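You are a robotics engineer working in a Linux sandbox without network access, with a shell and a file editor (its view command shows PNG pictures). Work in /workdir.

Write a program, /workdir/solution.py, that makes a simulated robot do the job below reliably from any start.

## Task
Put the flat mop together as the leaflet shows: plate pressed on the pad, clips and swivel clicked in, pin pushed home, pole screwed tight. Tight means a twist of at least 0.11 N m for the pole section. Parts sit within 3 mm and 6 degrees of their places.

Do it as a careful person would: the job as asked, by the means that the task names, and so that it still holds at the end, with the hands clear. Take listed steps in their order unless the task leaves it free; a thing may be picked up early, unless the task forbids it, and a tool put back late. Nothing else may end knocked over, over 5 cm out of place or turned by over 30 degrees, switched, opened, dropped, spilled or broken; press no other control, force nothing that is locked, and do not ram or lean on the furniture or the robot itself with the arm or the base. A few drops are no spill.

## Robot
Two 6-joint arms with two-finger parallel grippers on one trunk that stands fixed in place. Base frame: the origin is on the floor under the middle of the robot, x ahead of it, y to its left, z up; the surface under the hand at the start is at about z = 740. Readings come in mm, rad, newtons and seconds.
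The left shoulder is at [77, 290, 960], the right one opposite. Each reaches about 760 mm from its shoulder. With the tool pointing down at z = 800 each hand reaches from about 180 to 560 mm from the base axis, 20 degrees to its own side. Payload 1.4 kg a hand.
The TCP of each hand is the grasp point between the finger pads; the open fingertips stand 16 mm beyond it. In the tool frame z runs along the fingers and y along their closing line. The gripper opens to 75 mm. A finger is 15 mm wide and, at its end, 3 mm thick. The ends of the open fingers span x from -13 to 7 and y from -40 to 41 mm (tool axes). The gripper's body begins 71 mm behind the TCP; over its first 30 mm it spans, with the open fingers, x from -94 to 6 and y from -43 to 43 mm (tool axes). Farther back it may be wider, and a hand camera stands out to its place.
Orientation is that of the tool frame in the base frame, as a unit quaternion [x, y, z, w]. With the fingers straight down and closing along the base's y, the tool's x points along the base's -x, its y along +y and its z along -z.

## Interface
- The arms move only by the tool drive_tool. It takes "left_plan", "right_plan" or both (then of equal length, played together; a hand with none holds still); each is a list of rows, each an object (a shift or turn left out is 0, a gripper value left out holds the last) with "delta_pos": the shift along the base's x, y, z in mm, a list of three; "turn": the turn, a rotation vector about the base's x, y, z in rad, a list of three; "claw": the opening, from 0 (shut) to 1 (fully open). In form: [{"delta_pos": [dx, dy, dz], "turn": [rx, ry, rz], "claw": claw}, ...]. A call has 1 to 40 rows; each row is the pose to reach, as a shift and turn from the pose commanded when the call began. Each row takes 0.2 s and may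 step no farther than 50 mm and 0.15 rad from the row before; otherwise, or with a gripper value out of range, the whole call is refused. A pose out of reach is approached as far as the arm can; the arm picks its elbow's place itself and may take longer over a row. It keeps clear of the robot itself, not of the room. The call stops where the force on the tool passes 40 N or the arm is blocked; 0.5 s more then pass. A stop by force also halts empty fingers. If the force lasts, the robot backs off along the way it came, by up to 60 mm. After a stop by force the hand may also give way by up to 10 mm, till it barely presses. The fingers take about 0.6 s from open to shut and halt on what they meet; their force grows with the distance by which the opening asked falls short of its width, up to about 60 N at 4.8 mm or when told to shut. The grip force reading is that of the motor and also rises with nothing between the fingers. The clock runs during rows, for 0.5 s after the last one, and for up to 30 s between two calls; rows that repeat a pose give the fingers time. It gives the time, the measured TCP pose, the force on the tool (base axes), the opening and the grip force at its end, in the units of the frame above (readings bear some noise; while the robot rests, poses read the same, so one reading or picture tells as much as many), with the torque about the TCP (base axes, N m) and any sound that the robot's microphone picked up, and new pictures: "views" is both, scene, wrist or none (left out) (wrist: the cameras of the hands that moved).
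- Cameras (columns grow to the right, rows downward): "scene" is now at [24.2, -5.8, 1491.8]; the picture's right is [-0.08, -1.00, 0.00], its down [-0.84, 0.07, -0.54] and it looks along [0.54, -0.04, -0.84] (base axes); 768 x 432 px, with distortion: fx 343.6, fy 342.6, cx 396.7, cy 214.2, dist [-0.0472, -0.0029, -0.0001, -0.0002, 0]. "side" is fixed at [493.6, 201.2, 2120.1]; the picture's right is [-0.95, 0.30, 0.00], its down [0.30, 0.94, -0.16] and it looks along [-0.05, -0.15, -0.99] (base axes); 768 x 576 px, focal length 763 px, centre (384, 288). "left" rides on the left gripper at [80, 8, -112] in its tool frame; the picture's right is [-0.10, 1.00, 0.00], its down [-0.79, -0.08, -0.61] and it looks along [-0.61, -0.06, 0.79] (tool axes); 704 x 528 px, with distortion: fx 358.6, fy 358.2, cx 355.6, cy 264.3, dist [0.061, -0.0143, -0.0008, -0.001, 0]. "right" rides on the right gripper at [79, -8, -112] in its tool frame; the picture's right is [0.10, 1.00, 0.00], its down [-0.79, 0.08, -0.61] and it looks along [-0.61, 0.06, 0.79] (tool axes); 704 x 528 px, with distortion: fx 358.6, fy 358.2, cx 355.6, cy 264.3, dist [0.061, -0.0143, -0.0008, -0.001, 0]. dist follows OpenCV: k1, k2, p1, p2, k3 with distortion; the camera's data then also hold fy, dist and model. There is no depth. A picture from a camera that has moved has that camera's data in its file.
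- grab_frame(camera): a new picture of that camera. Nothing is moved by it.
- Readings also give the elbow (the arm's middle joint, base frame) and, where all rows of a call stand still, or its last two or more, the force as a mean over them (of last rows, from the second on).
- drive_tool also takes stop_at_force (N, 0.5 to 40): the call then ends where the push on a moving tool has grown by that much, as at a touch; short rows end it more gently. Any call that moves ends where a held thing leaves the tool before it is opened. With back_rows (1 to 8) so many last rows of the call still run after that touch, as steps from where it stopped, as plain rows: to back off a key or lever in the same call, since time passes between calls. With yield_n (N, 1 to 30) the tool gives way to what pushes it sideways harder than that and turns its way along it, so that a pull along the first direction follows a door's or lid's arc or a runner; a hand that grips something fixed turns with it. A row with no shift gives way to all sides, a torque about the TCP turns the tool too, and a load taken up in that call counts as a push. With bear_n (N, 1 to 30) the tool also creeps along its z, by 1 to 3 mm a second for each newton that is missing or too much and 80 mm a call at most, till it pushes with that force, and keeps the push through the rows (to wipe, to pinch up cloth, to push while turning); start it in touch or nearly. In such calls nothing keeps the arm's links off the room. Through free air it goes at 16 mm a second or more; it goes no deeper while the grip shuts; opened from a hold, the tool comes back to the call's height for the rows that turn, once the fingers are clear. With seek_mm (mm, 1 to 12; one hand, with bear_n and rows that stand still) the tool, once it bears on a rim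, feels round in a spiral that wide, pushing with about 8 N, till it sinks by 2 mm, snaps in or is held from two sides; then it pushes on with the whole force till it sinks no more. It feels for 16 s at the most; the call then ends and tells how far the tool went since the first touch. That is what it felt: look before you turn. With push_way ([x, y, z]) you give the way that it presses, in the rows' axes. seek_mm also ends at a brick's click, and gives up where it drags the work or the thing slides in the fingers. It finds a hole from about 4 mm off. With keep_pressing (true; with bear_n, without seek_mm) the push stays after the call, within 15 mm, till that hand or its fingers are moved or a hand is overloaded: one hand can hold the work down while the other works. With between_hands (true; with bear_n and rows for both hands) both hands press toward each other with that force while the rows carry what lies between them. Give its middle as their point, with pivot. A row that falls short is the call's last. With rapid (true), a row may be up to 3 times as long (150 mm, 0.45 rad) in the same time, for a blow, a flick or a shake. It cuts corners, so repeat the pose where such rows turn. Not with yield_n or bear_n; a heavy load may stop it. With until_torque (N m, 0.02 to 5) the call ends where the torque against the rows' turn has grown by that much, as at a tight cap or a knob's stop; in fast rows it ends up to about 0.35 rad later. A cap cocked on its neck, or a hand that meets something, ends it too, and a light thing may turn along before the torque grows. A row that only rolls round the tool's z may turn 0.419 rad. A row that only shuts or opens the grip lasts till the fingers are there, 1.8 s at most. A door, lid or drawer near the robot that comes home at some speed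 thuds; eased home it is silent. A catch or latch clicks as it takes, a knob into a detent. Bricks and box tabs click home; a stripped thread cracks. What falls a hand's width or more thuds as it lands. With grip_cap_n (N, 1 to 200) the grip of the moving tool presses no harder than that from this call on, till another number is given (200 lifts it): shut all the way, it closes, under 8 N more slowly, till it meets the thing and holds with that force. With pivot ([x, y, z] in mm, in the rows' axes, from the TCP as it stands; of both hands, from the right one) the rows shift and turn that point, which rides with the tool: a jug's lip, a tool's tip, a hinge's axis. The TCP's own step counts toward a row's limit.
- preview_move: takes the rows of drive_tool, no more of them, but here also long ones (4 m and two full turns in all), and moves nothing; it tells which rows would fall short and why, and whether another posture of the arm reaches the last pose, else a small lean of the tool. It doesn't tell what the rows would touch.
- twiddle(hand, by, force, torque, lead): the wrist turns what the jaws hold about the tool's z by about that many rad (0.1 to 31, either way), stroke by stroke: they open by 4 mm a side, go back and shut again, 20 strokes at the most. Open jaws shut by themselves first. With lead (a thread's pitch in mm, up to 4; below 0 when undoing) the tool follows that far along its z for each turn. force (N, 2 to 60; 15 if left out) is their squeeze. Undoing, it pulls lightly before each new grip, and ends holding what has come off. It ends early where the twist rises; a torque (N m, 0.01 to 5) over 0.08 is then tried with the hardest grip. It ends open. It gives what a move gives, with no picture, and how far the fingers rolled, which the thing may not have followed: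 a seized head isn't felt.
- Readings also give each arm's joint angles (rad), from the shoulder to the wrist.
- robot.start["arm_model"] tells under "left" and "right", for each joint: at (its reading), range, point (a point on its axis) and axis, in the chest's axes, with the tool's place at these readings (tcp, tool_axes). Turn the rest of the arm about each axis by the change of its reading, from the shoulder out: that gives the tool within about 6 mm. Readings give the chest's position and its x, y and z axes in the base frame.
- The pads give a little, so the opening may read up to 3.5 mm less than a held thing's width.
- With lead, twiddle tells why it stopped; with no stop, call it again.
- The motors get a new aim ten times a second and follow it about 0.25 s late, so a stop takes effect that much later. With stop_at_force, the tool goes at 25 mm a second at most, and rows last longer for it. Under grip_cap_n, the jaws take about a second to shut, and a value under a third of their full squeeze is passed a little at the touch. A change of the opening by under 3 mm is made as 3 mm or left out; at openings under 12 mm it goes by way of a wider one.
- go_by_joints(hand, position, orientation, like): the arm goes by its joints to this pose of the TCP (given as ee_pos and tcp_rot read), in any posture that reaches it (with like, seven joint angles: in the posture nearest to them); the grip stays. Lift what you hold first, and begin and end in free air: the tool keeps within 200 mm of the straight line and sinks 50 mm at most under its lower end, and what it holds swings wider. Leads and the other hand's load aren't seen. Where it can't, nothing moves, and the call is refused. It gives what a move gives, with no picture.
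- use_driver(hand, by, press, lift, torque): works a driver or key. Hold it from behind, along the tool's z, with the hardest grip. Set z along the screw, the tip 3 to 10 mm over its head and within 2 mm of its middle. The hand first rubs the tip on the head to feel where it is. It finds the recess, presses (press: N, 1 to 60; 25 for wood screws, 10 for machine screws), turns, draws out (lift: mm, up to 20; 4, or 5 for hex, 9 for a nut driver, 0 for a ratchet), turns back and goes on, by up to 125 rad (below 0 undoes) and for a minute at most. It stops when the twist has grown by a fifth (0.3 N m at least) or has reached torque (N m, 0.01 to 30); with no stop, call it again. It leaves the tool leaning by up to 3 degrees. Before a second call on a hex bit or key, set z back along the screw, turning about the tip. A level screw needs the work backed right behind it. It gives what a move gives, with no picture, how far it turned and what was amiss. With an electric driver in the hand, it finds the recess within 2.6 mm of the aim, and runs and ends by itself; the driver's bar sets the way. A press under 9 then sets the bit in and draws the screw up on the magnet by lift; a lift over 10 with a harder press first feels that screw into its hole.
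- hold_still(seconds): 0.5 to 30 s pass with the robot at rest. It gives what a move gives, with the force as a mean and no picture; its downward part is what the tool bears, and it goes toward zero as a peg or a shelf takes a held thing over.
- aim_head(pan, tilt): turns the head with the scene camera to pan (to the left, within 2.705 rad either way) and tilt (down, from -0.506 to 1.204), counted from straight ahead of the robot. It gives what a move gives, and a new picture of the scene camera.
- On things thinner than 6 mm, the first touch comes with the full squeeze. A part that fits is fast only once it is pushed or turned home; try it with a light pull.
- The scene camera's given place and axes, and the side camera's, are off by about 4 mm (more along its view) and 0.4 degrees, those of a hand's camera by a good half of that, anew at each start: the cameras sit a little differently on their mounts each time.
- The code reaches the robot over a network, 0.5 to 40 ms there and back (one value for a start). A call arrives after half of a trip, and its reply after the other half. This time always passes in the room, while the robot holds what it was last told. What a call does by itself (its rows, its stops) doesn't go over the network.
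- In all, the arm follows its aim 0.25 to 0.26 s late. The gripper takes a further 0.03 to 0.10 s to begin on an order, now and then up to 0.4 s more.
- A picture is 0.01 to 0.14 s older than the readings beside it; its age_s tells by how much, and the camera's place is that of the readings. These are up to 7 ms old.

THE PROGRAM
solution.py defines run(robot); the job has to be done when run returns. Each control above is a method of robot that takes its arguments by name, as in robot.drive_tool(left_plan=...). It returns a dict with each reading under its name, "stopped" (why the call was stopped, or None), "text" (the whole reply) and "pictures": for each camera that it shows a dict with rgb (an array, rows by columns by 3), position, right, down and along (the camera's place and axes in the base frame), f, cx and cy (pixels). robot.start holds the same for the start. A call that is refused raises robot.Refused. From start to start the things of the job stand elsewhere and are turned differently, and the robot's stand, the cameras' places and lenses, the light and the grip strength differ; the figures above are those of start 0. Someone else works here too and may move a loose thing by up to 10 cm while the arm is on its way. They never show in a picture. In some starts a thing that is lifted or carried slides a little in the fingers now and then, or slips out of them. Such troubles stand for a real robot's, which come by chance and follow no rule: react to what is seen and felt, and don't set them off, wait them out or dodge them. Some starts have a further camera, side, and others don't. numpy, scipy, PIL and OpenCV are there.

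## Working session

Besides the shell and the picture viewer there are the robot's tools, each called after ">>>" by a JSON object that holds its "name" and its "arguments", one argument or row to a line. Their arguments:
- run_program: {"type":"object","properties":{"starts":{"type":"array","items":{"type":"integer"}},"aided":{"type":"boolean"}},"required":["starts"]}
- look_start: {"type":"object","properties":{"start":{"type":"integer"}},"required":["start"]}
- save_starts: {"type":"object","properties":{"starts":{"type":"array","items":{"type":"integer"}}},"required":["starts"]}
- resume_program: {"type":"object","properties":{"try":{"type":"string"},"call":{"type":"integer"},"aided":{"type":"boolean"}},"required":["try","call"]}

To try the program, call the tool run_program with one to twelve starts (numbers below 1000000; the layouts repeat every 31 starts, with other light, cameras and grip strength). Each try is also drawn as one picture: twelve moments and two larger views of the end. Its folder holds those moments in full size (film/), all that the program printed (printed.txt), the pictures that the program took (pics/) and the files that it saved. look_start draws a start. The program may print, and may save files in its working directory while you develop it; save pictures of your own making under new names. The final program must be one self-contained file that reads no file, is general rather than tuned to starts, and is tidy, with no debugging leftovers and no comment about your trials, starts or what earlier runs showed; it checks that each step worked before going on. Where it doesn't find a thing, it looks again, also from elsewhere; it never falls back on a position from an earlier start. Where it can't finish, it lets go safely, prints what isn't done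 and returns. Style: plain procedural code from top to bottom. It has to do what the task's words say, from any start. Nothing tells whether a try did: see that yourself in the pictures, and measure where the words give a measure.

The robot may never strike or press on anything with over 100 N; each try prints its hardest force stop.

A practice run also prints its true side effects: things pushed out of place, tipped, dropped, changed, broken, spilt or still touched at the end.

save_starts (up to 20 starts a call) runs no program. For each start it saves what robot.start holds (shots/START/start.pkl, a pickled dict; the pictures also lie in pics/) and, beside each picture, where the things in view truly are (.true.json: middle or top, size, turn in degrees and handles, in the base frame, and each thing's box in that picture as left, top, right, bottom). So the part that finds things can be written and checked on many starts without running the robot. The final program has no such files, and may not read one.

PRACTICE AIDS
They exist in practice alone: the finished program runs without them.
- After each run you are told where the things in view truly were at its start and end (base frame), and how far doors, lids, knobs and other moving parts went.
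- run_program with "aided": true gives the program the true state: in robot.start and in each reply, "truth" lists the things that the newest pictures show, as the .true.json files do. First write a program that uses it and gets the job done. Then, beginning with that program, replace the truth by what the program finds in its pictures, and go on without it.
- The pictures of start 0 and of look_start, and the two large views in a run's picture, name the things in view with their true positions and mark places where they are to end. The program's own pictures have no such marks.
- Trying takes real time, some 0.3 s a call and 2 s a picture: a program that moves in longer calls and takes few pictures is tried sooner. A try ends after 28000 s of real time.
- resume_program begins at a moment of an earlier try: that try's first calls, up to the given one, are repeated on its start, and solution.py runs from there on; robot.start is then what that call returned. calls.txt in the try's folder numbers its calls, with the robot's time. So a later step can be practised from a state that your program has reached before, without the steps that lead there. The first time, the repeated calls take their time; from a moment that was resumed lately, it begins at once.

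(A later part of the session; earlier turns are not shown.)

```bash
cd /workdir; cat src/i_handle.py src/j_steps.py
```

```text
# ---------------------------------------------------------------- taking, carrying and setting down


def grip_prior(hand, name):
    """How surely a held thing sits where it is thought to: it turns about the fingertips."""
    lever = np.eye(6)
    lever[:3, 3:] = -skew(apply(tool(hand), 7 * UP) - S["at"][name][:3, 3]) * (name != "plate")
    return lever.T @ belief((1.5, 0.7, 1.5), (3, 3, 3) if name in ("socket", "pole") else (1.2, 3, 1.2), tool(hand)[:3, :3]) @ lever


def held_body(hand):
    name = S["load"][hand][0]
    return body(mop_pieces() if name == "plate" else [(form_of(name), np.eye(4))], S["at"][name], grip_prior(hand, name))


def note_grip(hand, T):
    S["load"][hand] = (S["load"][hand][0], inv(tool(hand)) @ T)
    put(S["load"][hand][0], T)


def holds(hand):
    return -5 < S["opening"][hand] - S["width"][hand] < 2.5


def check_grip(hand):
    if not holds(hand):
        raise Trouble(f"the {hand} hand doesn't hold the {kind_of(S['load'][hand][0])}")


def look_at_load(hand, view):
    name, held = S["load"][hand][0], held_body(hand)
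    others = surroundings(name, *(S["seat"] if name == "plate" else ()))
    result = fit([view], [held], others, (14, 10, 7, 5, 3, 2, 2))[0]
    for _ in range(8):
        if result["score"] < 0.55:
            start = nudged(held["T"], S["rng"].multivariate_normal(np.zeros(6), 8 * np.linalg.inv(held["prior"])))
            again = fit([view], [dict(held, prior=held["prior"] / 16, start=start)], others, (20, 14, 10, 7, 5, 3, 2, 2))[0]
            result = again if again["score"] > result["score"] + 0.08 else result
    note('load', name, round(result['score'], 2), round(result['count']), D(twist(inv(tool(hand)) @ result['T'], S['load'][hand][1])))
    if result["score"] < 0.3:
        raise Trouble(f"the {kind_of(name)} doesn't sit well in the fingers")
    note_grip(hand, result["T"])


def take(hand, name, grasp):
    table = GRASPS[kind_of(name)]
    G, width = table["T"][grasp], table["width"][grasp]
    T = S["at"][name] @ G
    travel(hand, posture(hand, shifted(T, -STANDOFF * T[:3, 2])), open_for(width))
    for standoff in (16.0, 0.0):
        result = spot(hand_view(hand), name)
        if result is None:
            S["seen"].discard(name)
            raise Trouble(f"the {kind_of(name)} isn't where it was seen")
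        d, T = twist(result["T"] @ G, T), result["T"] @ G
        if np.linalg.norm(d[:3]) > 14 or np.linalg.norm(d[3:]) > 0.2:
            raise Trouble(f"the {kind_of(name)} lies otherwise than it seemed")
        lowest = apply(T, [(x, y, 15) for x in (-4.6, 6.6) for y in (-width / 2, width / 2)])[:, 2].min()
        T = shifted(T, UP * max(0, floor_under(name, result["T"]) + 2.5 - lowest))
        reach(hand, shifted(T, -standoff * T[:3, 2]), 2.0 if standoff else 1.0, 1 if standoff else 5)
    note('at grasp', D(twist(tool(hand), T)))
    set_grip(hand, 0.0)
    grip = inv(tool(hand)) @ result["T"]
    grip[1, 3] -= (grip @ G)[1, 3]
    S["load"][hand], S["width"][hand] = (name, grip), width
    S["seen"].discard(name)
    note('gripped', name, S['opening'][hand], width)
    check_grip(hand)
    slide(hand, shifted(tool(hand), UP * (36 if name == "pole" else 22)), free=False)
    check_grip(hand)
    look_at_load(hand, hand_view(hand))


def tool_for(hand, place):
    return place @ inv(S["load"][hand][1])


def carry(hand, place):
    """Bring the held part to a place in the air, and see whether it still sits in the fingers as it did."""
    for _ in range(2):
        travel(hand, posture(hand, tool_for(hand, place)))
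        check_grip(hand)
        look_at_load(hand, hand_view(hand))
        if miss(hand, tool_for(hand, place)) < 10:
            break


def let_go(hand, away=None):
    """Open the fingers without dragging the part and back the hand off."""
    name, width = S["load"][hand][0], S["width"][hand]
    S["load"][hand] = None
    set_grip(hand, min(75.0, width + 16))
    T = tool(hand)
    slide(hand, shifted(T, -STANDOFF * T[:3, 2] if away is None else away))
    if name == "plate":
        put("plate", level(S["at"]["plate"], plate_height()))
        plate_may_have_moved(5, 2)


def set_down(hand, place):
    name = S["load"][hand][0]
    carry(hand, shifted(place, 22 * UP))
    reach(hand, tool_for(hand, shifted(place, 4 * UP)), 1.0, 2)
    slide(hand, tool_for(hand, shifted(place, -3 * UP)), 3.0, free=False)
    note('set down', name, D(twist(S['at'][name], place)))
    let_go(hand)
    put(name, resting(name, place[:3, :3], apply(S["at"][name], middle_of(name))) if name != "plate" else S["at"][name])
    S["seen"].add(name)
    if not spot(hand_view(hand), name):
        S["upset"].add(name)
        S["seen"].discard(name)


def fetch(name, goals, depth=STANDOFF, hands=HANDS):
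    """Take a part so that it can go to one of its goals, setting it down to take it anew if need be."""
    for _ in range(5):
        if name not in S["seen"] and name != "plate":
            inspect(name)
        hand, grasp, place, last = plan(name, goals(), depth, hands)
        note('plan', name, hand, 'final' if last else 'relay', GRASPS[kind_of(name)]['width'][grasp], 'tilts', np.degrees([tool_tilts(name, S['at'][name])[grasp], tool_tilts(name, place)[grasp]]), place[:3, 3])
        take(hand, name, grasp)
        if last:
            return hand, place
        set_down(hand, place)
    raise Trouble(f"no good grasp on the {kind_of(name)}")


def move_aside(name):
    inspect(name)
    here, good = pick_costs(name)
    cost, hand, grasp, place = cheapest(here, by_relay(name, {}, [np.eye(3)], good))
    if not np.isfinite(cost):
        cost, hand, grasp, place = cheapest(here, by_relay(name, {}, rests_of(name), good))
    if not np.isfinite(cost):
        raise Trouble(f"the {kind_of(name)} can't be moved aside")
    take(hand, name, grasp)
    set_down(hand, place)


def put_away(hand):
    """Lay down what a hand holds, turned as it is, at a free place."""
    name, T = S["load"][hand][0], S["at"][S["load"][hand][0]]
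    R = T[:3, :3] if name != "plate" else spin(2, heading(T))
    if name == "plate":
        places = np.array([pose(spin(2, a) @ R, (x, y, plate_height())) for x in range(240, 600, 20) for y in range(-300, 301, 30) for a in (-0.3, 0, 0.3)])
        cost = mop_room_cost(places, ("plate",)) + np.linalg.norm(places[:, :3, 3] - T[:3, 3], axis=1) / 100
        places = places[np.argsort(cost)[:np.isfinite(cost).sum()]]
    else:
        places = [resting(name, spin(2, a) @ R, point) for point, _ in free_spots(name) for a in (0, 0.6, -0.6, 1.2, -1.2)]
    for place in places:
        q, ok = joints_for(hand, np.array([tool_for(hand, shifted(place, z * UP)) for z in (2, 30)]), 0.05)
        if ok.all() and clearance(hand, q, open_for(S["width"][hand]), skip=(name,), alone=True).min() > 0:
            travel(hand, q[1])
            slide(hand, tool_for(hand, place), 4.0, free=False)
            break
    let_go(hand)


def back_off(hand):
    """Get a hand out of the work after a trouble; what it has lost or can't use is left to be found anew."""
    if S["load"][hand]:
        name = S["load"][hand][0]
        S["upset"].add(name)
        try:
            if holds(hand):
                slide(hand, shifted(tool(hand), 20 * UP), free=False)
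                put_away(hand)
        except Trouble as trouble:
            note('TROUBLE in put_away', trouble)
        if S["load"][hand]:
            S["load"][hand] = None
            if S["opening"][hand] > 3:
                set_grip(hand, min(75.0, S["opening"][hand] + 14))
        put(name, level(S["at"][name], plate_height()) if name == "plate" else resting(name, rests_of(name)[0], apply(S["at"][name], middle_of(name))))
        if name == "plate":
            plate_may_have_moved()
    T = tool(hand)
    for way in (-T[:3, 2], UP):
        if T[2, 3] < CRUISE + 60 and straight(hand, T, shifted(T, 40 * way)) is not None:
            slide(hand, shifted(T, 40 * way), free=False)
            break


# ---------------------------------------------------------------- the steps of the leaflet

FORK_SEAT = pose(None, (0, 0, 3.5))
SEATS = {"clip": [pose(None, (s * SLOT_AT, 0, PLATE_TOP - 7.3)) for s in (1, -1)], "fork": [FORK_SEAT],
         "socket": [shifted(FORK_SEAT, (HOLE_AT - 14) * UP)],
         "pin": [pose(spin(2, a)) @ pose(None, (0, -13, 3.5 + HOLE_AT)) for a in (0, math.pi)],
         "pole": [shifted(FORK_SEAT, (HOLE_AT + 70 - STUB) * UP)]}
HOLD, BRACE = 30.0, 13.0


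def prepare():
    clear_the_view()
    call("aim_head", pan=0.0, tilt=1.0)
    view = head_view()
    find_table(view)
    missing = survey(view, THINGS)
    note('survey', missing, S['dbg'])
    plate_may_have_moved(2.0, 0.5)
    for hand in HANDS:
        calibrate(hand)
    for name in missing:
        if name in PARTS:
            hunt(name, view)
    note('x', (S['x'][:28] * np.tile(np.r_[1, 1, 1, [57.3] * 11], 2)).round(1))


def watch(hand, point, name, toward, distance=(200, 280), slope=(35, 55)):
    """Bring the other hand's camera to see a point where this hand works. Tells whether it could."""
    S["busy"].add(hand)
    q, _ = viewpoint(OTHER[hand], point, name, distance, slope=slope, toward=toward)
    if q is not None:
        travel(OTHER[hand], q, 75.0)
        S["busy"].add(OTHER[hand])
    return q is not None


def clear_off(name, room):
    """Move the small parts aside that lie on the plate or the pad or right beside it."""
    for part in SMALL_PARTS:
        points = apply(inv(S["at"][name]), apply(S["at"][part], form_of(part)["core"]))
        if (np.abs(points[:, :2]) < np.add(corners_of(name).max(0)[:2], room)).all(1).any():
            move_aside(part)


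def lay_plate():
    clear_off("plate", 8)
    clear_off("pad", 12)
    inspect("pad")
    hand, goal = fetch("plate", lambda: twins("plate", shifted(level(S["at"]["pad"], TABLE), PAD_TOP * UP)))
    seat, other = inv(level(S["at"]["pad"], TABLE)) @ goal, OTHER[hand]
    carry(hand, shifted(goal, 30 * UP))
    end = goal[:3, 0] * np.sign(goal[1, 0] * SIDE[other])
    watching = watch(hand, goal[:3, 3] + 125 * end, "plate", 0.7 * EX - end, (220, 300))
    outside = (lambda: hand_view(other)) if watching else head_view
    own, side = hand_view(hand), dict(outside(), loose=belief(4, 0.6) if watching else belief(8, 0.5))
    pad = body([(FORMS["pad"], np.eye(4))], S["at"]["pad"], belief((4, 4, 1.5), (0.3, 0.3, 1.5)))
    plate, pad = fit([own, side], [held_body(hand), pad], surroundings("plate", "pad"), (16, 12, 9, 7, 5, 3, 2, 2))
    note('hover', watching, round(plate['score'], 2), round(pad['score'], 2), round(pad['count']), D(twist(plate['T'], pad['T'] @ seat)), np.sqrt(np.diag(pad['cov']))[:3], truly('pad', 'plate'))
    if pad["score"] < 0.4:
        raise Trouble("the pad isn't where it was seen")
    goal = pad["T"] @ seat
    note_grip(hand, plate["T"])
    reach(hand, tool_for(hand, shifted(goal, 13 * UP)), 1.5, 2)
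    plate = fit([dict(outside(), T=side["T"])], [held_body(hand)], surroundings("plate", "pad"))[0]
    note('plate', round(plate['score'], 2), D(twist(plate['T'], goal)), D(twist(plate['T'], S['at']['plate'])), truly('pad', 'plate'))
    note_grip(hand, plate["T"])
    close_in(hand, tool_for(hand, goal), -UP, 0.7)
    advance(hand, -7 * UP, 5)
    plate = fit([dict(outside(), T=side["T"])], [held_body(hand)], surroundings("plate", "pad"))[0]
    note('landed', round(plate['score'], 2), D(twist(plate['T'], goal)), S['force'][hand], truly('pad', 'plate'))
    T = tool(hand)
    press(hand, T, -24 * UP, ramp=6)
    press(hand, T, 0 * UP, ramp=8)
    slide(hand, shifted(T, 25 * UP), free=False)
    view = dict(outside(), T=side["T"])
    plate = fit([view], [held_body(hand)], surroundings("plate", "pad"))[0]
    left = fit_one(view, FORMS["pad"], pad["T"], belief(1, 0.3), [(FORMS["plate"], plate["T"])], (4, 3, 2))
    note('lifted', round(plate['score'], 2), round(left['score'], 2), round(left['count']), truly('pad', 'plate'))
    S["seat"]["pad"] = inv(seat)
    S["busy"].clear()


def bench_cost(places):
    """How awkward it is for the later steps to have the mop lie at these places."""
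    turn = wrap(np.arctan2(places[:, 1, 0], places[:, 0, 0]) - heading(BENCH), math.pi)
    return (np.linalg.norm((places[:, :2, 3] - BENCH[:2, 3]) / (40, 55), axis=1) ** 2 + (turn / 0.2) ** 2
            + 0.6 * mop_room_cost(places, ("plate", "pad")))


def move_to_bench():
    """Set the mop down where both hands can work on it."""
    hand = holder_of("plate")
    if hand is None:
        if bench_cost(S["at"]["plate"][None])[0] < 4:
            return
        hand, _ = fetch("plate", lambda: twins("plate", BENCH))
    places = np.array([pose(spin(2, a + half) @ BENCH[:3, :3], BENCH[:3, 3] + (x, y, 0)) for x in range(-75, 121, 15)
                       for y in range(-140, 101, 20) for a in (-0.3, -0.15, 0, 0.15, 0.3, 0.45) for half in (0, math.pi)])
    cost = bench_cost(places) + 0.2 * np.abs(wrap(np.arctan2(places[:, 1, 0], places[:, 0, 0]) - heading(S["at"]["plate"])))
    T = tool_for(hand, places)
    for poses in (T, shifted(T, 25 * UP), shifted(T, -STANDOFF * T[:, :3, 2])):
        cost[~joints_for(hand, poses, 0.07)[1]] = np.inf
    note('bench', places[cost.argmin()][:3, 3], np.degrees(heading(places[cost.argmin()])), cost.min())
    set_down(hand, places[cost.argmin()] if np.isfinite(cost.min()) else level(S["at"]["plate"], plate_height()))


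def onlooker_view(hand):
    """The other hand's view of the mop, brought into line with where the mop is thought to be."""
    view = dict(hand_view(OTHER[hand]), loose=belief(5, 1.2))
    fit([view], [body(mop_pieces(), S["at"]["plate"], belief(0.1, 0.01))], surroundings("plate", *S["seat"]), (24, 16, 10, 7, 5))
    return view


def sight_seat(hand, seat, learn=False, earlier=()):
    """Measure the held part against the mop, with the other hand's camera too if that is near. Gives the part's goal."""
    views, name = [hand_view(hand), *earlier], S["load"][hand][0]
    if learn:
        sight_plate(views[0])
        put(name, tool(hand) @ S["load"][hand][1])
    if OTHER[hand] in S["busy"]:
        views.append(onlooker_view(hand))
    mop = body(mop_pieces(), S["at"]["plate"], belief((2.5, 2.5, 2), (0.4, 0.4, 0.7)))
    held, mop = fit(views, [held_body(hand), mop], surroundings(name, "plate", *S["seat"]), (14, 10, 7, 5, 3, 2, 2))
    note_grip(hand, held["T"])
    note('seat', name, round(held['score'], 2), round(mop['score'], 2), D(twist(inv(mop['T'] @ seat) @ held['T'], np.eye(4))), 'sd', np.sqrt(np.diag(held['cov']))[:3], np.sqrt(np.diag(mop['cov']))[:3])
    if mop["score"] > 0.5:
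        put("plate", mop["T"])
    return mop["T"] @ seat


def settle_mop(mm=3.0, degrees=0.7):
    put("plate", level(S["at"]["plate"], plate_height()))
    plate_may_have_moved(mm, degrees)


def shows(hand, T, point):
    """Whether a hand's camera has a point in sight past its shut fingers, for an array of tool poses, and the sight lines."""
    camera = T @ S["mount"][hand]
    seen = (inv(camera) @ np.r_[point, 1])[:, :3]
    across, down = seen[:, 0] / np.maximum(seen[:, 2], 1), seen[:, 1] / np.maximum(seen[:, 2], 1)
    free = (np.abs(across) < 0.75) & (np.abs(down) < 0.55) & ((down < -0.15) | (np.abs(across) > 0.25 + 0.3 * down))
    return free, (point - camera[:, :3, 3]) / np.linalg.norm(seen, axis=1)[:, None]


def hold_down(hand, sweep, point, way):
    """Set shut fingers on the plate where they can hold it against a push and see a point, clear of the other hand's postures."""
    rng, n, plate = S["rng"], 16000, S["at"]["plate"]
    along = rng.uniform(35, 108, n)
    tips = apply(plate, np.column_stack([along * np.sign(plate[1, 0] * SIDE[hand]), rng.uniform(-28, 28, n), np.full(n, PLATE_TOP)]))
    R = spin(2, rng.uniform(-math.pi, math.pi, n)) @ spin(1, rng.uniform(0.1, 0.85, n)) @ spin(2, rng.uniform(-math.pi, math.pi, n)) @ TOOL_DOWN
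    T = pose(R, tips - R @ (1, 0, 15) + UP * (5.6 * np.abs(R[:, 2, :1]) + 2.8 * np.abs(R[:, 2, 1:2])))
    q, ok = joints_for(hand, T, 0.1)
    above, ok_above = joints_for(hand, shifted(T, 25 * UP), 0.05)
    T, q, above, along = (a[ok & ok_above] for a in (T, q, above, along))
    in_view, sight = shows(hand, T, point)
    holding = bearable(hand, q, -HOLD * UP - BRACE * way) * (0.58 * HOLD + BRACE) * (1 - along / 175)
    cost = -np.minimum(holding, 20) + 6 * ~in_view + 12 * np.maximum(0, 0.1 - sight @ way) + 4 * (sight @ way) ** 2
    best, now = np.argsort(cost)[:2500], S["q"][OTHER[hand]]
    for other in sweep:
        S["q"][OTHER[hand]] = other
        for postures, skip in ((q, ("plate",)), (above, ())):
            best = best[clearance(hand, postures[best], 0.0, skip=skip) > 10][:400] if len(best) else best
    S["q"][OTHER[hand]] = now
    best = best[clearance(hand, q[best], 0.0, alone=True) > -2] if len(best) else best
    if not len(best):
        raise Trouble("no room to hold the mop down")
    note('hold', holding[best[0]], in_view[best[0]], sight[best[0]] @ way, along[best[0]], np.degrees(q[best[0]]).round())
    S["busy"].update(HANDS)
    set_grip(hand, 0.0)
    travel(hand, above[best[0]])
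    reach(hand, shifted(T[best[0]], 5 * UP), 2.0, 1)
    slide(hand, shifted(T[best[0]], -3 * UP), 4.0, free=False)
    rest = tool(hand)
    press(hand, rest, -10 * UP)
    return rest


def lift_off(hand, rest):
    press(hand, rest, 0 * UP, ramp=6)
    slide(hand, shifted(tool(hand), 35 * UP), free=False)


def short_of(name, goal):
    """How far a part still has to go into its seat, and how far it is off that line."""
    off, way = goal[:3, 3] - S["at"][name][:3, 3], way_in(name, goal)
    return off @ way, np.linalg.norm(off - (off @ way) * way)


def start_pin():
    """Push the pin about halfway in while the other hand holds the mop."""
    inspect("plate")
    seats = [T for seat in SEATS["pin"] for T in twins("pin", seat)]
    hand, goal = fetch("pin", lambda: [S["at"]["plate"] @ seat @ pose(None, (0, -12, 0)) for seat in seats], 40)
    seat, other = min(seats, key=lambda T: np.abs(S["at"]["plate"] @ T - goal).sum()), OTHER[hand]
    way = goal[:3, 1]
    carry(hand, shifted(S["at"]["plate"] @ seat, -50 * way))
    goal = sight_seat(hand, seat, True)
    rest = hold_down(other, [posture(hand, tool_for(hand, shifted(goal, -k * way))) for k in (50, 32, 14)], goal[:3, 3] - 5 * way, way)
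    for _ in range(3):
        reach(hand, tool_for(hand, shifted(goal, -44 * way)), 1.5, 2)
        goal = sight_seat(hand, seat)
        close_in(hand, tool_for(hand, shifted(goal, -33 * way)), way, 0.8)
        advance(hand, 6 * way, 3)
        goal = sight_seat(hand, seat)
        note(truly('plate', 'pin', 'socket'))
        if short_of("pin", goal)[1] < 1.5:
            break
    for force in range(3, 23, 2):
        left, aside = short_of("pin", goal)
        if left < 17 or aside > 3:
            break
        send({hand: (lean(hand, tool_for(hand, shifted(goal, -left * way)), force * way), None),
              other: (lean(other, rest, -min(HOLD, 10 + 2 * force) * UP - min(BRACE, 0.7 * force) * way), None)})
        goal = sight_seat(hand, seat)
        note('press', force, S['force'][hand], S['force'][other], truly('plate', 'pin'))
    send({hand: (lean(hand, tool(hand), 0 * UP, ramp=8), None), other: (lean(other, rest, -10 * UP, ramp=8), None)})
    goal = sight_seat(hand, seat)
    left, aside = short_of("pin", goal)
    let_go(hand)
    lift_off(other, rest)
    S["busy"].clear()
    settle_mop()
    put("pin", S["at"]["plate"] @ seat @ pose(None, (0, -left, 0)))
    return left


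def squeeze_pose(left):
    """A hand and a tool pose (in the plate's frame) whose fingers close on the pin's head and, beside its hole, on the fork."""
    seat, choices = min(SEATS["pin"], key=lambda T: np.linalg.norm((S["at"]["plate"] @ T - S["at"]["pin"])[:3, 3])), []
    way = (S["at"]["plate"] @ seat)[:3, 1]
    for hand in HANDS:
        for slant in np.radians(np.r_[-56:-15:4, 16:57:4]):
            for flip in (0, math.pi):
                R = spin(1, slant) @ spin(2, flip) @ TOOL_DOWN
                local = seat @ pose(R, (0, (5 - left) / 2, 0) - R @ (1, 0, 15 + 6.3))
                T = S["at"]["plate"] @ local
                q, ok = joints_for(hand, np.array([T, shifted(T, -STANDOFF * T[:3, 2]), shifted(T, left / 2 * way)]), 0.05)
                if ok.all() and min(clearance(hand, q[:2], min(75, 58 + left), alone=True).min(), clearance(hand, q[2], 47.0, skip=("pin", "fork"), alone=True)[0]) > 0.5:
                    margin = np.minimum(q[0] - Q_LOW, Q_HIGH - q[0])
                    choices.append((2 * np.exp(-margin / 0.15).sum() + 4 * abs(abs(slant) - 0.65), hand, local))
    note('squeeze', [(round(c[0], 2), c[1], c[2][:3, 2]) for c in sorted(choices, key=lambda c: c[0])[:3]], len(choices))
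    if not choices:
        raise Trouble("no room to push the pin home")
    return min(choices, key=lambda choice: choice[0])[1:]


def push_pin():
    left = start_pin()
    inspect("plate")
    seat = min(SEATS["pin"], key=lambda T: np.linalg.norm((S["at"]["plate"] @ T - S["at"]["pin"])[:3, 3]))
    hand, local = squeeze_pose(left)
    T = S["at"]["plate"] @ local
    travel(hand, posture(hand, shifted(T, -STANDOFF * T[:3, 2])), min(75, 58 + left))
    for standoff in (16, 0):
        result = spot_plate(hand_view(hand))
        if result is None:
            raise Trouble("the mop isn't where it was seen")
        T = result["T"] @ local
        reach(hand, shifted(T, -standoff * T[:3, 2]), 2.0 if standoff else 0.8, 1 if standoff else 5)
    hand_view(hand)
    note('at', D(twist(tool(hand), T)), truly('plate', 'pin', 'socket'))
    for cap in (10, 15, 20, 25, 32, 40):
        set_grip(hand, 0.0, grip_cap_n=cap)
        hand_view(hand)
        note('cap', cap, S['opening'][hand], S['sounds'], truly('plate', 'pin', 'socket'))
    set_grip(hand, 62.0, grip_cap_n=200)
    slide(hand, shifted(tool(hand), -STANDOFF * T[:3, 2]))
    S["seat"]["pin"] = seat
    settle_mop(6, 1)


def push_in(name, seats, depth, firm=True):
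    inspect("plate")
    hand, goal = fetch(name, lambda: [T for seat in seats for T in twins(name, S["at"]["plate"] @ seat)], depth=depth + 22)
    seat = min((T for seat in seats for T in twins(name, seat)), key=lambda T: np.abs(S["at"]["plate"] @ T - goal).sum())
    carry(hand, shifted(S["at"]["plate"] @ seat, (depth + 20) * UP))
    goal = sight_seat(hand, seat, True)
    for attempt in range(6):
        reach(hand, tool_for(hand, shifted(goal, (depth + 12) * UP)), 1.5, 2)
        goal = sight_seat(hand, seat)
        close_in(hand, tool_for(hand, shifted(goal, depth * UP)), -UP, 0.6)
        advance(hand, -10 * UP, 5)
        note('down', D(twist(S['at'][name], goal)), S['force'][hand])
        if S["at"][name][2, 3] - goal[2, 3] < depth - 2:
            slide(hand, tool_for(hand, shifted(goal, -UP)), 3.0, free=False)
        goal = sight_seat(hand, seat)
        if S["at"][name][2, 3] - goal[2, 3] < depth - 2.5:
            break
    S["sounds"].clear()
    for force in (4, 8, 12, 16, 20, 25, 32) if firm else (3, 6):
        T = tool_for(hand, shifted(goal, UP * (S["at"][name][2, 3] - goal[2, 3]) / 2))
        press(hand, T, -force * UP)
        note('press', force, D(twist(S['at'][name], goal)), S['force'][hand])
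        if S["sounds"]:
            break
    press(hand, tool(hand), 0 * UP, ramp=8)
    sight_seat(hand, seat)
    let_go(hand)
    hand_view(hand)
    note(truly('plate', kind_of(name)))
    S["seat"][name] = seat
    put("plate", S["at"]["plate"])
    plate_may_have_moved(2, 0.5)
    return seat


def recover():
    S["busy"].clear()
    for hand in sorted(HANDS, key=lambda hand: S["load"][hand] is not None):
        back_off(hand)
    look_round()
    inspect("plate")


def attempt(step, *arguments):
    for number in range(6):
        try:
            if number:
                recover()
            note('STEP', step.__name__, arguments[:1])
            return step(*arguments)
        except Trouble as trouble:
            note('TROUBLE', trouble)
    raise Trouble("gave up")
```

```bash
cd /workdir; cat src/g_find.py src/h_grasp.py
```

```text
# ---------------------------------------------------------------- close looks and calibration
# Every close look at the resting plate refines the arms' calibration (a Kalman filter whose last three
# states are the plate's shift and turn on the table).

JOINT_NOISE = np.radians([0.2, 0.15, 0.15, 0.25, 0.2, 0.2])


def mop_pieces():
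    return [(FORMS["plate"], np.eye(4))] + [(form_of(name), seat) for name, seat in S["seat"].items() if name != "pad"]


def plate_may_have_moved(mm=30.0, degrees=10.0):
    S["P"][28:, 28:] += np.diag([mm, mm, math.radians(degrees)]) ** 2


def plate_height():
    return TABLE + (PAD_TOP if "pad" in S["seat"] else 0)


def plate_error(hand, seen, x):
    """The twist from where the plate should lie to where a camera's sight of it puts it, and its slope in the states."""
    def error(x):
        lying = nudged(level(S["at"]["plate"], plate_height()), np.r_[x[28:30], 0, 0, 0, x[30]])
        return twist(tool_at(hand, S["q"][hand], x) @ S["mount"][hand] @ seen, lying)

    at = error(x)
    return at, np.array([error(x + 1e-5 * step) - at for step in np.eye(len(x))]).T / 1e-5


def arm_noise(hand, point):
    J = jacobian(hand, S["q"][hand])
    J[:3] -= skew(point - tool(hand)[:3, 3]) @ J[3:]
    return J @ np.diag(JOINT_NOISE ** 2) @ J.T + np.linalg.inv(belief(0.5, 0.1))


def sight_plate(view):
    """Fit the resting plate in a hand's view and learn from it. Gives the fit, in the frame of the corrected view."""
    hand, expected = view["hand"], S["at"]["plate"]
    H = plate_error(hand, inv(view["T"]) @ expected, S["x"])[1]
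    noise = arm_noise(hand, expected[:3, 3])
    cov, best = H @ S["P"] @ H.T + 2 * noise, None
    wide = np.sqrt(np.trace(cov[:3, :3])) > 8
    for attempt in range(8 if wide else 3):
        start = nudged(expected, S["rng"].multivariate_normal(np.zeros(6), cov) * min(attempt, 0.6))
        result = fit([view], [body(mop_pieces(), expected, np.linalg.inv(cov), start)], surroundings("plate", *S["seat"]),
                     (40, 28, 20, 14, 10, 7, 5, 3, 2, 2) if wide or attempt else (12, 8, 5, 3, 2, 2))[0]
        best = result if best is None or result["score"] > best["score"] else best
        if best["score"] > 0.72:
            break
    if best["score"] < 0.5 or best["count"] < 40:
        return None
    seen, x = inv(view["T"]) @ best["T"], S["x"]
    repeats = sum(np.abs(q - S["q"][hand]).max() < 0.2 for q in S["used"].setdefault(hand, []))
    noise = (noise + 0.4 * np.linalg.inv(best["info"] + belief(100, 30))) * (1 + repeats) ** 2
    for _ in range(3):
        error, H = plate_error(hand, seen, x)
        error = error + H @ (S["x"] - x)
        spread = H @ S["P"] @ H.T + noise
        K = S["P"] @ H.T @ np.linalg.inv(spread)
        x = S["x"] - K @ error
    best["surprise"] = error @ np.linalg.solve(spread, error)
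    if best["surprise"] < 40:
        S["used"][hand].append(S["q"][hand])
        put("plate", nudged(level(expected, plate_height()), np.r_[x[28:30], 0, 0, 0, x[30]]))
        S["x"], S["P"] = np.r_[x[:28], 0, 0, 0], S["P"] - K @ H @ S["P"]
        view["T"] = tool(hand) @ S["mount"][hand]
    return dict(best, T=view["T"] @ seen)


def viewpoint(hand, point, name, distance=(190, 260), roll=None, avoid=(), slope=(50, 88), room=22, toward=None):
    """A clear posture from which a hand's camera sees a point, unlike the sight lines in `avoid`."""
    rng, n = S["rng"], 900
    down, azimuth = np.radians(rng.uniform(*slope, n)), rng.uniform(-math.pi, math.pi, n)
    sight = np.column_stack([np.cos(down) * np.cos(azimuth), np.cos(down) * np.sin(azimuth), -np.sin(down)])
    far = rng.uniform(distance[0], distance[1] + 150, n)
    R = spin(2, azimuth) @ spin(1, down + math.pi / 2) @ spin(2, rng.uniform(-math.pi, math.pi, n)) @ spin(0, -0.22)
    T = pose(R, point - sight * far[:, None]) @ inv(S["mount"][hand])
    q, ok = joints_for(hand, T, 0.12)
    cost = np.maximum(0, far - distance[1]) / 40 + 2 * np.abs(down - math.radians(sum(slope) / 2))
    cost += 0.4 * np.abs(q - S["q"][hand])[:, 3:].sum(1) if roll is None else 3 * np.abs(q[:, 5] - roll)
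    if toward is not None:
        cost += 5 * (1 - np.cos(azimuth - math.atan2(toward[1], toward[0])))
    for line in avoid:
        cost += 4 * np.maximum(0, sight @ line - 0.8) / 0.2
    best = np.flatnonzero(ok)[np.argsort(cost[ok])][:120]
    if len(best):
        best = best[clearance(hand, q[best], 75, floor=TABLE + 15, alone=OTHER[hand] not in S["busy"]) > room]
    blockers = [(form, U) for form, U in surroundings(name, "pad", "plate")] + [({"solids": [SHELF]}, np.eye(4))]
    for k in best:
        eye = point - sight[k] * far[k]
        if not any(crosses(form["solids"], apply(inv(U), eye), apply(inv(U), point)[None], 6, 0.8)[0] for form, U in blockers):
            return q[k], sight[k]
    return None, None


def align_camera(hand, views):
    """Correct where a hand's camera sits, by how it sees the open fingers."""
    fits = [fit_one(dict(view, T=S["mount"][hand], free=np.ones_like(view["free"])), finger_edges(hand), np.eye(4),
                    belief(2.2, 0.25), reaches=(14, 14, 10, 7, 5, 3, 2, 2)) for view in views]
    best = max(fits, key=lambda result: result["score"])
    if best["score"] > 0.55:
        S["mount"][hand] = inv(best["T"]) @ S["mount"][hand]


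def calibrate(hand):
    """Look at the plate from three postures to learn how this arm differs from its readings."""
    learnt, lines, shots = 0, [], []
    for roll in (-1.2, 0.0, 1.2, -0.6, 0.6):
        q, line = viewpoint(hand, S["at"]["plate"][:3, 3], "plate", (240, 320), roll, lines, (40, 85), 40)
        if q is not None and learnt < 3:
            travel(hand, q, 75.0)
            lines.append(line)
            shots.append(hand_view(hand))
            if len(shots) == 1:
                mount = S["mount"][hand]
            S["mount"][hand] = mount
            align_camera(hand, shots)
            shots[-1]["T"] = tool(hand) @ S["mount"][hand]
            result = spot_plate(shots[-1])
            learnt += result is not None
            note(hand, 'calibrate', result and (round(result['score'], 2), round(result['surprise'], 1)))
    if learnt < 2:
        raise Trouble(f"the {hand} camera doesn't find the plate")


def spot_plate(view):
    """Find the resting plate in a hand's view, also if it has been moved."""
    result = sight_plate(view)
    if result is None or result["surprise"] >= 40:
        found = result or search(view, "plate", S["at"]["plate"][:3, 3], 200, apart=S["seat"])
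        if not found or (not result and found["match"] < 0.25):
            return None
        before = S["at"]["plate"]
        put("plate", level(nearest_twin("plate", found["T"], before), plate_height()))
        plate_may_have_moved()
        result = sight_plate(view)
        if result is None:
            put("plate", before)
    return result


def spot(view, name):
    """Find a resting thing in a hand's view, first where it was and then round there, and note its place."""
    if name == "plate":
        return spot_plate(view)
    T, result = S["at"][name], None
    if name in S["seen"] or name in ("pad", "holder", "pole"):
        result = fit_one(view, form_of(name), T, belief((5, 5, 2), (1, 1, 5)), surroundings(name), (14, 10, 7, 5, 3, 2, 2))
    if result is None or result["score"] < 0.62:
        found = search(view, name, apply(T, middle_of(name)), 160, [rest_like(name, T)])
        if found and found["match"] > 0.25 and (result is None or found["score"] > result["score"] + 0.08):
            result = dict(found, T=nearest_twin(name, found["T"], T))
    note('spot', name, result and (round(result['score'], 2), round(result['count']), round(result.get('match', 9), 2), twist(result['T'], T) * (1, 1, 1, 57, 57, 57)))
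    if result is None or result["score"] < 0.4 or result["count"] < 15:
        return None
    put(name, result["T"])
    S["seen"].add(name)
    return result


def hands_by_distance(point):
    return sorted(HANDS, key=lambda hand: np.linalg.norm((point - arm_base(hand))[:2]))


def inspect(name, hands=None):
    """Look at a resting thing from close by, from another side if need be."""
    if name in S["upset"] and name not in ("plate", "pad"):
        return examine(name)
    lines = []
    for _ in range(3):
        point = apply(S["at"][name], middle_of(name))
        for hand in hands or hands_by_distance(point):
            q, line = viewpoint(hand, point, name, (280, 340) if name in ("pad", "plate", "pole") else (190, 240), avoid=lines,
                                slope=(30, 60) if name in ("socket", "pole") else (50, 85))
            if q is not None:
                travel(hand, q, 75.0)
                lines.append(line)
                if spot(hand_view(hand), name):
                    return
                break
    S["upset"].add(name)
    raise Trouble(f"the {kind_of(name)} isn't where it was seen")


def examine(name):
    """Tell from three sides how a thing lies that has fallen or been knocked."""
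    point, views, lines = apply(S["at"][name], middle_of(name)), [], []
    for slope in ((55, 80), (32, 52), (32, 52)):
        for hand in hands_by_distance(point):
            q, line = viewpoint(hand, point, name, (280, 340) if name == "pole" else (180, 240), avoid=lines, slope=slope)
            if q is not None:
                travel(hand, q, 75.0)
                lines.append(line)
                views.append(hand_view(hand))
                break
    masks, best = [own_pixels(view, name) for view in views], None
    starts = [T for rest in rests_of(name) for view in views[:2] for _, T, _ in candidates(view, name, point, 70, [rest])[:2]]
    for T in starts:
        for lean in (1.5, 14):
            loose = [dict(view, loose=belief(1.5, 0.2)) for view in views]
            result = fit(loose, [body([(form_of(name), np.eye(4))], T, belief((10, 10, 2 + lean / 2), (lean, lean, 12)))],
                         surroundings(name), (20, 14, 10, 7, 5, 3, 2, 2))[0]
            cover = np.mean([overlap(view, name, result["T"], *mask) for view, mask in zip(loose, masks)])
            result["merit"] = result["score"] + 1.5 * cover - 0.06 * (lean > 2)
            best = result if best is None or result["merit"] > best["merit"] else best
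    note('examine', name, len(views), best and (round(best['score'], 2), round(best['merit'], 2), best['T'][2, :3], apply(best['T'], middle_of(name))), truly(kind_of(name)))
    if best is None or best["score"] < 0.3:
        raise Trouble(f"can't tell how the {kind_of(name)} lies")
    put(name, best["T"])
    S["upset"].discard(name)
    S["seen"].add(name)


def hunt(name, overview, near=None):
    """Search the table with the hands' cameras for a thing that the head's camera doesn't find."""
    grid = np.array([(x, y, TABLE + 25) for x in range(160, 721, 20) for y in range(-600, 601, 20)], float)
    grid = grid[table_margin(grid) > 0]
    uv = np.clip(project(overview, grid).round().astype(int), 0, np.array(overview["free"].shape[::-1]) - 1)
    hidden = (silhouette(overview, TALL, 3) | (overview["free"] == 0))[uv[:, 1], uv[:, 0]]
    chance = 0.02 + hidden * (grid[:, 0] < 660) + (0 if near is None else 4 * np.exp(-(np.linalg.norm(grid - near, axis=1) / 120) ** 2))
    chance *= gaps(grid[:, None], np.zeros(1), obstacles(), 45.0) > 0
    covered = np.linalg.norm(grid[:, None] - grid, axis=2) < 110
    for _ in range(20):
        point = grid[(covered @ chance).argmax()]
        chance *= np.where(np.linalg.norm(grid - point, axis=1) < 110, 0.05, 1)
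        hand = hands_by_distance(point)[0]
        q, _ = viewpoint(hand, point, name, (280, 340), slope=(45, 88))
        if q is not None:
            travel(hand, q, 75.0)
            found = search(hand_view(hand), name)
            if found and found["match"] > 0.4 and found["score"] > 0.35:
                put(name, found["T"])
                return
    raise Trouble(f"the {kind_of(name)} can't be found")


def look_round():
    """Park both arms and find all loose things anew with the head's camera."""
    for hand in HANDS:
        park(hand)
    if S["seat"]:
        plate_may_have_moved(3, 1)
        inspect("plate")
        for hand in HANDS:
            park(hand)
    before, view = dict(S["at"]), head_view()
    names = [name for name in THINGS if name not in S["seat"] and (name != "plate" or not S["seat"])]
    missing = survey(view, names)
    note('look round', missing, S['dbg'])
    for name in missing:
        if name in before and (name not in S["upset"] or name not in PARTS):
            S["at"][name] = before[name]
    if "plate" in names:
        plate_may_have_moved(10, 2)
    S["seen"].clear()
    for name in PARTS:
        if name not in S["at"]:
            hunt(name, view, before[name][:3, 3] if name in before else None)
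        if name in names and kind_of(name) in RESTS and (name not in before or rest_like(name, before[name]) is not rest_like(name, S["at"][name])):
            S["upset"].add(name)


SMALL_PARTS = ("socket", "pin", "fork", "clip1", "clip2")
PARTS = ("plate", "pad", "pole", "socket", "pin", "fork", "clip1", "clip2")
THINGS = ("leaflet", "plate", "pad", "holder", "pole", "socket", "pin", "fork", "clip1", "clip2")


# ---------------------------------------------------------------- choosing grasps
# A pinch is a point of a part for the fingertips, a closing line, the width there, and its cost for the
# last move and for carrying. A grasp is a pinch with the tool turned somehow about the closing line.

ROUND = [spin(2, a) @ EX for a in np.arange(0, math.pi - 0.01, math.pi / 12)]
PINCHES = {
    "plate": [((0, 0, z), axis, width, cost, cost) for z, cost in ((21, 0), (22.5, 0.3), (24, 0.7)) for axis, width in ((EX, 48.6), (EY, 40.6))],
    "clip": [((0, 0, z), axis, width, cost + more, cost + more) for z, cost in ((18, 0), (19.5, 0.3), (21, 0.7), (14, 0.2), (11, 0.5))
             for axis, width, more in ((EX, 26, 0), (EY, 62, 0.8))],
    "fork": [((0, 0, 35), EY, 26, 0, 0), ((0, 0, 24), EX, 34, 0.6, 0.6), ((0, 0, 17), EX, 34, 9, 0.1)]
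    + [((0, y, z), EX, 34, 9, 0.3) for y in (-4, 4) for z in (15, 20)],
    "socket": [((0, 0, z), axis, 29, cost + 2.5 * axis[1] ** 2, cost) for z, cost in ((57, 0), (68, 0.4)) for axis in ROUND],
    "pin": [((0, -12, 0) + side * lift, np.cross(EY, side), 16, cost, cost) for side in (UP, -UP, EX, -EX)
            for lift, cost in ((1, 0.4), (2.5, 0), (4.5, 0.5))],
    "pole": [((0, 0, 239), axis, 28, 0, 0) for axis in ROUND],
}
IDEAL_TILT = {"plate": 0.1, "clip": 0.0, "fork": 0.1, "socket": 0.5, "pin": 0.6, "pole": 1.08}
STANDOFF, SPARE, RELAY = 45.0, 22.0, 1.5
BENCH = pose(spin(2, 1.22), (405, 20, TABLE + PAD_TOP))


def grasp_table(kind):
    rows = [(pose(frame(np.cross(axis, (0, 0, 1) if abs(axis[2]) < 0.5 else EY), s * np.asarray(axis)) @ spin(1, a), point)
             @ pose(None, (0, 0, -7)), width, last, carry)
            for point, axis, width, last, carry in PINCHES[kind] for s in (1, -1)
            for a in np.radians(np.arange(0, 360, 10 if kind in ("socket", "pole") else 5))]
    return dict(zip(("T", "width", "last", "carry"), map(np.array, zip(*rows))))


GRASPS = {kind: grasp_table(kind) for kind in PINCHES}


def open_for(width):
    return min(75.0, width + SPARE)


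def floor_under(name, place):
    """The table's height as the cameras have it round a part: no higher than the part's lowest point."""
    return max(TABLE - 5, min(TABLE, place[2, 3] - foot_of(name, place[:3, :3])))


def grasp_costs(hand, name, place, among, depth=None):
    """What it costs to have these grasps on a part at this place (inf where they can't be had or left).

    With a depth, the place is a seat that the part is pushed into from so far.
    """
    table, cost = GRASPS[kind_of(name)], np.full(len(GRASPS[kind_of(name)]["T"]), np.inf)
    way = way_in(name, place) if depth else -UP
    index = np.flatnonzero(among)
    T = place @ table["T"][index]
    index, T = index[T[:, 2, 2] < 0.1], T[T[:, 2, 2] < 0.1]
    q, ok = joints_for(hand, T, 0.07)
    index, T, q = index[ok], T[ok], q[ok]
    back, ok = joints_for(hand, shifted(T, -STANDOFF * T[:, :3, 2]), 0.02)
    ok &= joints_for(hand, shifted(T, -(depth or STANDOFF) * way), 0.02)[1]
    before, floor = dict(S["at"]), floor_under(name, place)
    put(name, place)
    for width in np.unique(table["width"][index[ok]]):
        some = np.flatnonzero(ok & (table["width"][index] == width))
        for postures, opening, skip in ((q, open_for(width), ()), (q, width, (name,)), ((2 * q + back) / 3, open_for(width), ()),
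                                        (back, open_for(width), ())):
            if len(some):
                some = some[clearance(hand, postures[some], opening, None, skip, floor, OTHER[hand] not in S["busy"]) > 1.0]
        margin = np.minimum(q[some] - Q_LOW, Q_HIGH - q[some])
        cost[index[some]] = 2 * np.exp(-margin / 0.15).sum(1) + 12 * np.maximum(0, 1.2 - q[some, 2]) ** 2 + 0.1 * np.abs(q[some, 5])
        if depth and name not in ("socket", "pole"):
            cost[index[some]] += 1.2 * np.maximum(0, softness(hand, q[some], way) - 3.2)
        if depth and name == "pole":
            cost[index[some]] += np.maximum(0, 2.1 - stroke_of(hand, T[some], place[:3, 3])) * 4
    S["at"] = before
    return cost


def orbit(T, point, angles):
    """Tool poses turned clockwise, as seen from above, about the upright line through a point."""
    return pose(None, point) @ pose(spin(2, -np.asarray(angles))) @ pose(None, -point) @ T[..., None, :, :]


def stroke_of(hand, T, point):
    """How far the tool can go clockwise round a point from these poses."""
    return 0.1 * np.cumprod(joints_for(hand, orbit(T, point, np.arange(0.1, 3.0, 0.1)), 0.1)[1], -1).sum(-1)


def way_in(name, place):
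    return place[:3, 1] if name == "pin" else -UP


def tool_tilts(name, place):
    return np.arccos(np.clip(-(place @ GRASPS[kind_of(name)]["T"])[:, 2, 2], -1, 1))


def goal_costs(name, goals, depth, hands):
    """For each hand and grasp: what the rest of the way costs, and the place to go to next."""
    table, onward = GRASPS[kind_of(name)], {}
    for hand in HANDS:
        costs = np.array([grasp_costs(hand, name, goal, (table["last"] < 5) & (hand in hands), depth) + table["last"]
                          + 3 * np.abs(tool_tilts(name, goal) - IDEAL_TILT[kind_of(name)]) for goal in goals])
        onward[hand] = costs.min(0), np.array(goals)[costs.argmin(0)]
    return onward


def free_spots(name, count=7):
    """Places on the table, well apart from each other, where a part may be set down for a while."""
    grid = np.array([(x, y, TABLE + 12) for x in range(230, 560, 20) for y in range(-480, 481, 20)], float)
    things = obstacles((name,))[1:]
    room = gaps(grid[:, None], np.zeros(1), things, 130.0)
    cost = 3 * np.maximum(0, 1 - room / 110) + np.abs(grid[:, 0] - 350) / 200 + np.abs(np.abs(grid[:, 1]) - 230) / 400
    cost += 4 * np.maximum(0, 1 - table_margin(grid) / 140) + S["rng"].uniform(0, 0.2, len(grid))
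    cost[(room < 45) | (table_margin(grid) < 45) | kept_free(grid)] = np.inf
    spots = []
    for _ in range(count):
        if np.isfinite(cost.min()):
            spots.append((grid[cost.argmin()], cost.min()))
            cost[np.linalg.norm(grid - spots[-1][0], axis=1) < 110] = np.inf
    return spots


def mop_room_cost(places, skip):
    """How tight it would be for the plate at these places (inf where there is no room)."""
    grid = np.array([(x, y, 3) for x in np.linspace(-170, 170, 12) for y in (-52, 0, 52)])
    points = grid @ places[:, :3, :3].transpose(0, 2, 1) + places[:, None, :3, 3]
    room, margin = gaps(points, np.full(len(grid), 6.0), obstacles(skip), 70.0), table_margin(points).min(1)
    return np.where((room > 12) & (margin > 0), 6 * (1 - room / 70) ** 2 + 20 * np.maximum(0, 1 - margin / 25), np.inf)


def kept_free(points):
    """Which points lie where the mop is to be put together."""
    return (np.abs(apply(inv(BENCH), points)[:, :2]) < (215, 100)).all(1)


def handling_costs(hand, name, place, among):
    return grasp_costs(hand, name, place, among) + np.maximum(0, tool_tilts(name, place) - 0.5) * (name != "pole")


def by_relay(name, onward, rests, wanted):
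    """The costs of the wanted grasps if the part is set down on a free spot and taken anew for the way onward."""
    carry = GRASPS[kind_of(name)]["carry"]
    result = {hand: (np.full(len(carry), np.inf), np.tile(np.eye(4), (len(carry), 1, 1))) for hand in HANDS}
    turns = [spin(2, yaw) @ R for R in rests for yaw in np.arange(0, 2 * math.pi, math.pi / (2 if name == "socket" and R[2, 2] > 0.9 else 6))]
    for point, spot_cost in free_spots(name):
        for place in (resting(name, R, point) for R in turns):
            then = min((cost + carry + handling_costs(hand, name, place, cost < cost.min() + 3)).min()
                       for hand, (cost, _) in onward.items()) if onward else 0.0
            for hand in HANDS:
                cost, places = result[hand]
                least = then + 0.5 * spot_cost + RELAY
                total = least + handling_costs(hand, name, place, wanted[hand] & (least < cost))
                places[total < cost] = place
                np.minimum(cost, total, out=cost)
    return result


def cheapest(here, onward):
    return min((((here[hand] + cost).min(), hand, (here[hand] + cost).argmin(), places[(here[hand] + cost).argmin()])
                for hand, (cost, places) in onward.items()), key=lambda choice: choice[0])


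def pick_costs(name):
    carry = GRASPS[kind_of(name)]["carry"]
    here = {hand: handling_costs(hand, name, S["at"][name], np.isfinite(carry)) + carry for hand in HANDS}
    least = min(cost.min() for cost in here.values())
    return here, {hand: cost < least + 5 for hand, cost in here.items()}


def plan(name, goals, depth=STANDOFF, hands=HANDS):
    """How to take a part next: (hand, grasp, where to, whether that is its goal)."""
    (here, good), at_goal = pick_costs(name), goal_costs(name, goals, depth, hands)
    ideal = min(cost.min() for cost, _ in at_goal.values())
    if not np.isfinite(ideal):
        raise Trouble(f"the place of the {kind_of(name)} is out of reach")
    direct = best = cheapest(here, at_goal)
    standing, lying = [spin(0, QUARTER * (name == "pole"))], [R for R in rests_of(name) if abs(R[2, 2]) < 0.1 and name != "pin"]
    if best[0] > ideal + min(cost.min() for cost in here.values()) + RELAY + 1 and name != "plate":
        best = min(best, cheapest(here, by_relay(name, at_goal, standing, good)), key=lambda choice: choice[0])
        if best[0] > ideal + 12:
            once = by_relay(name, at_goal, standing, dict.fromkeys(HANDS, np.ones(len(here["left"]), bool)))
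            onward = {hand: (np.minimum(at_goal[hand][0], once[hand][0]), None) for hand in HANDS}
            best = min(best, cheapest(here, by_relay(name, onward, lying or standing, good)), key=lambda choice: choice[0])
    if not np.isfinite(best[0]):
        raise Trouble(f"the {kind_of(name)} can't be taken as it lies")
    return *best[1:], best is direct
```

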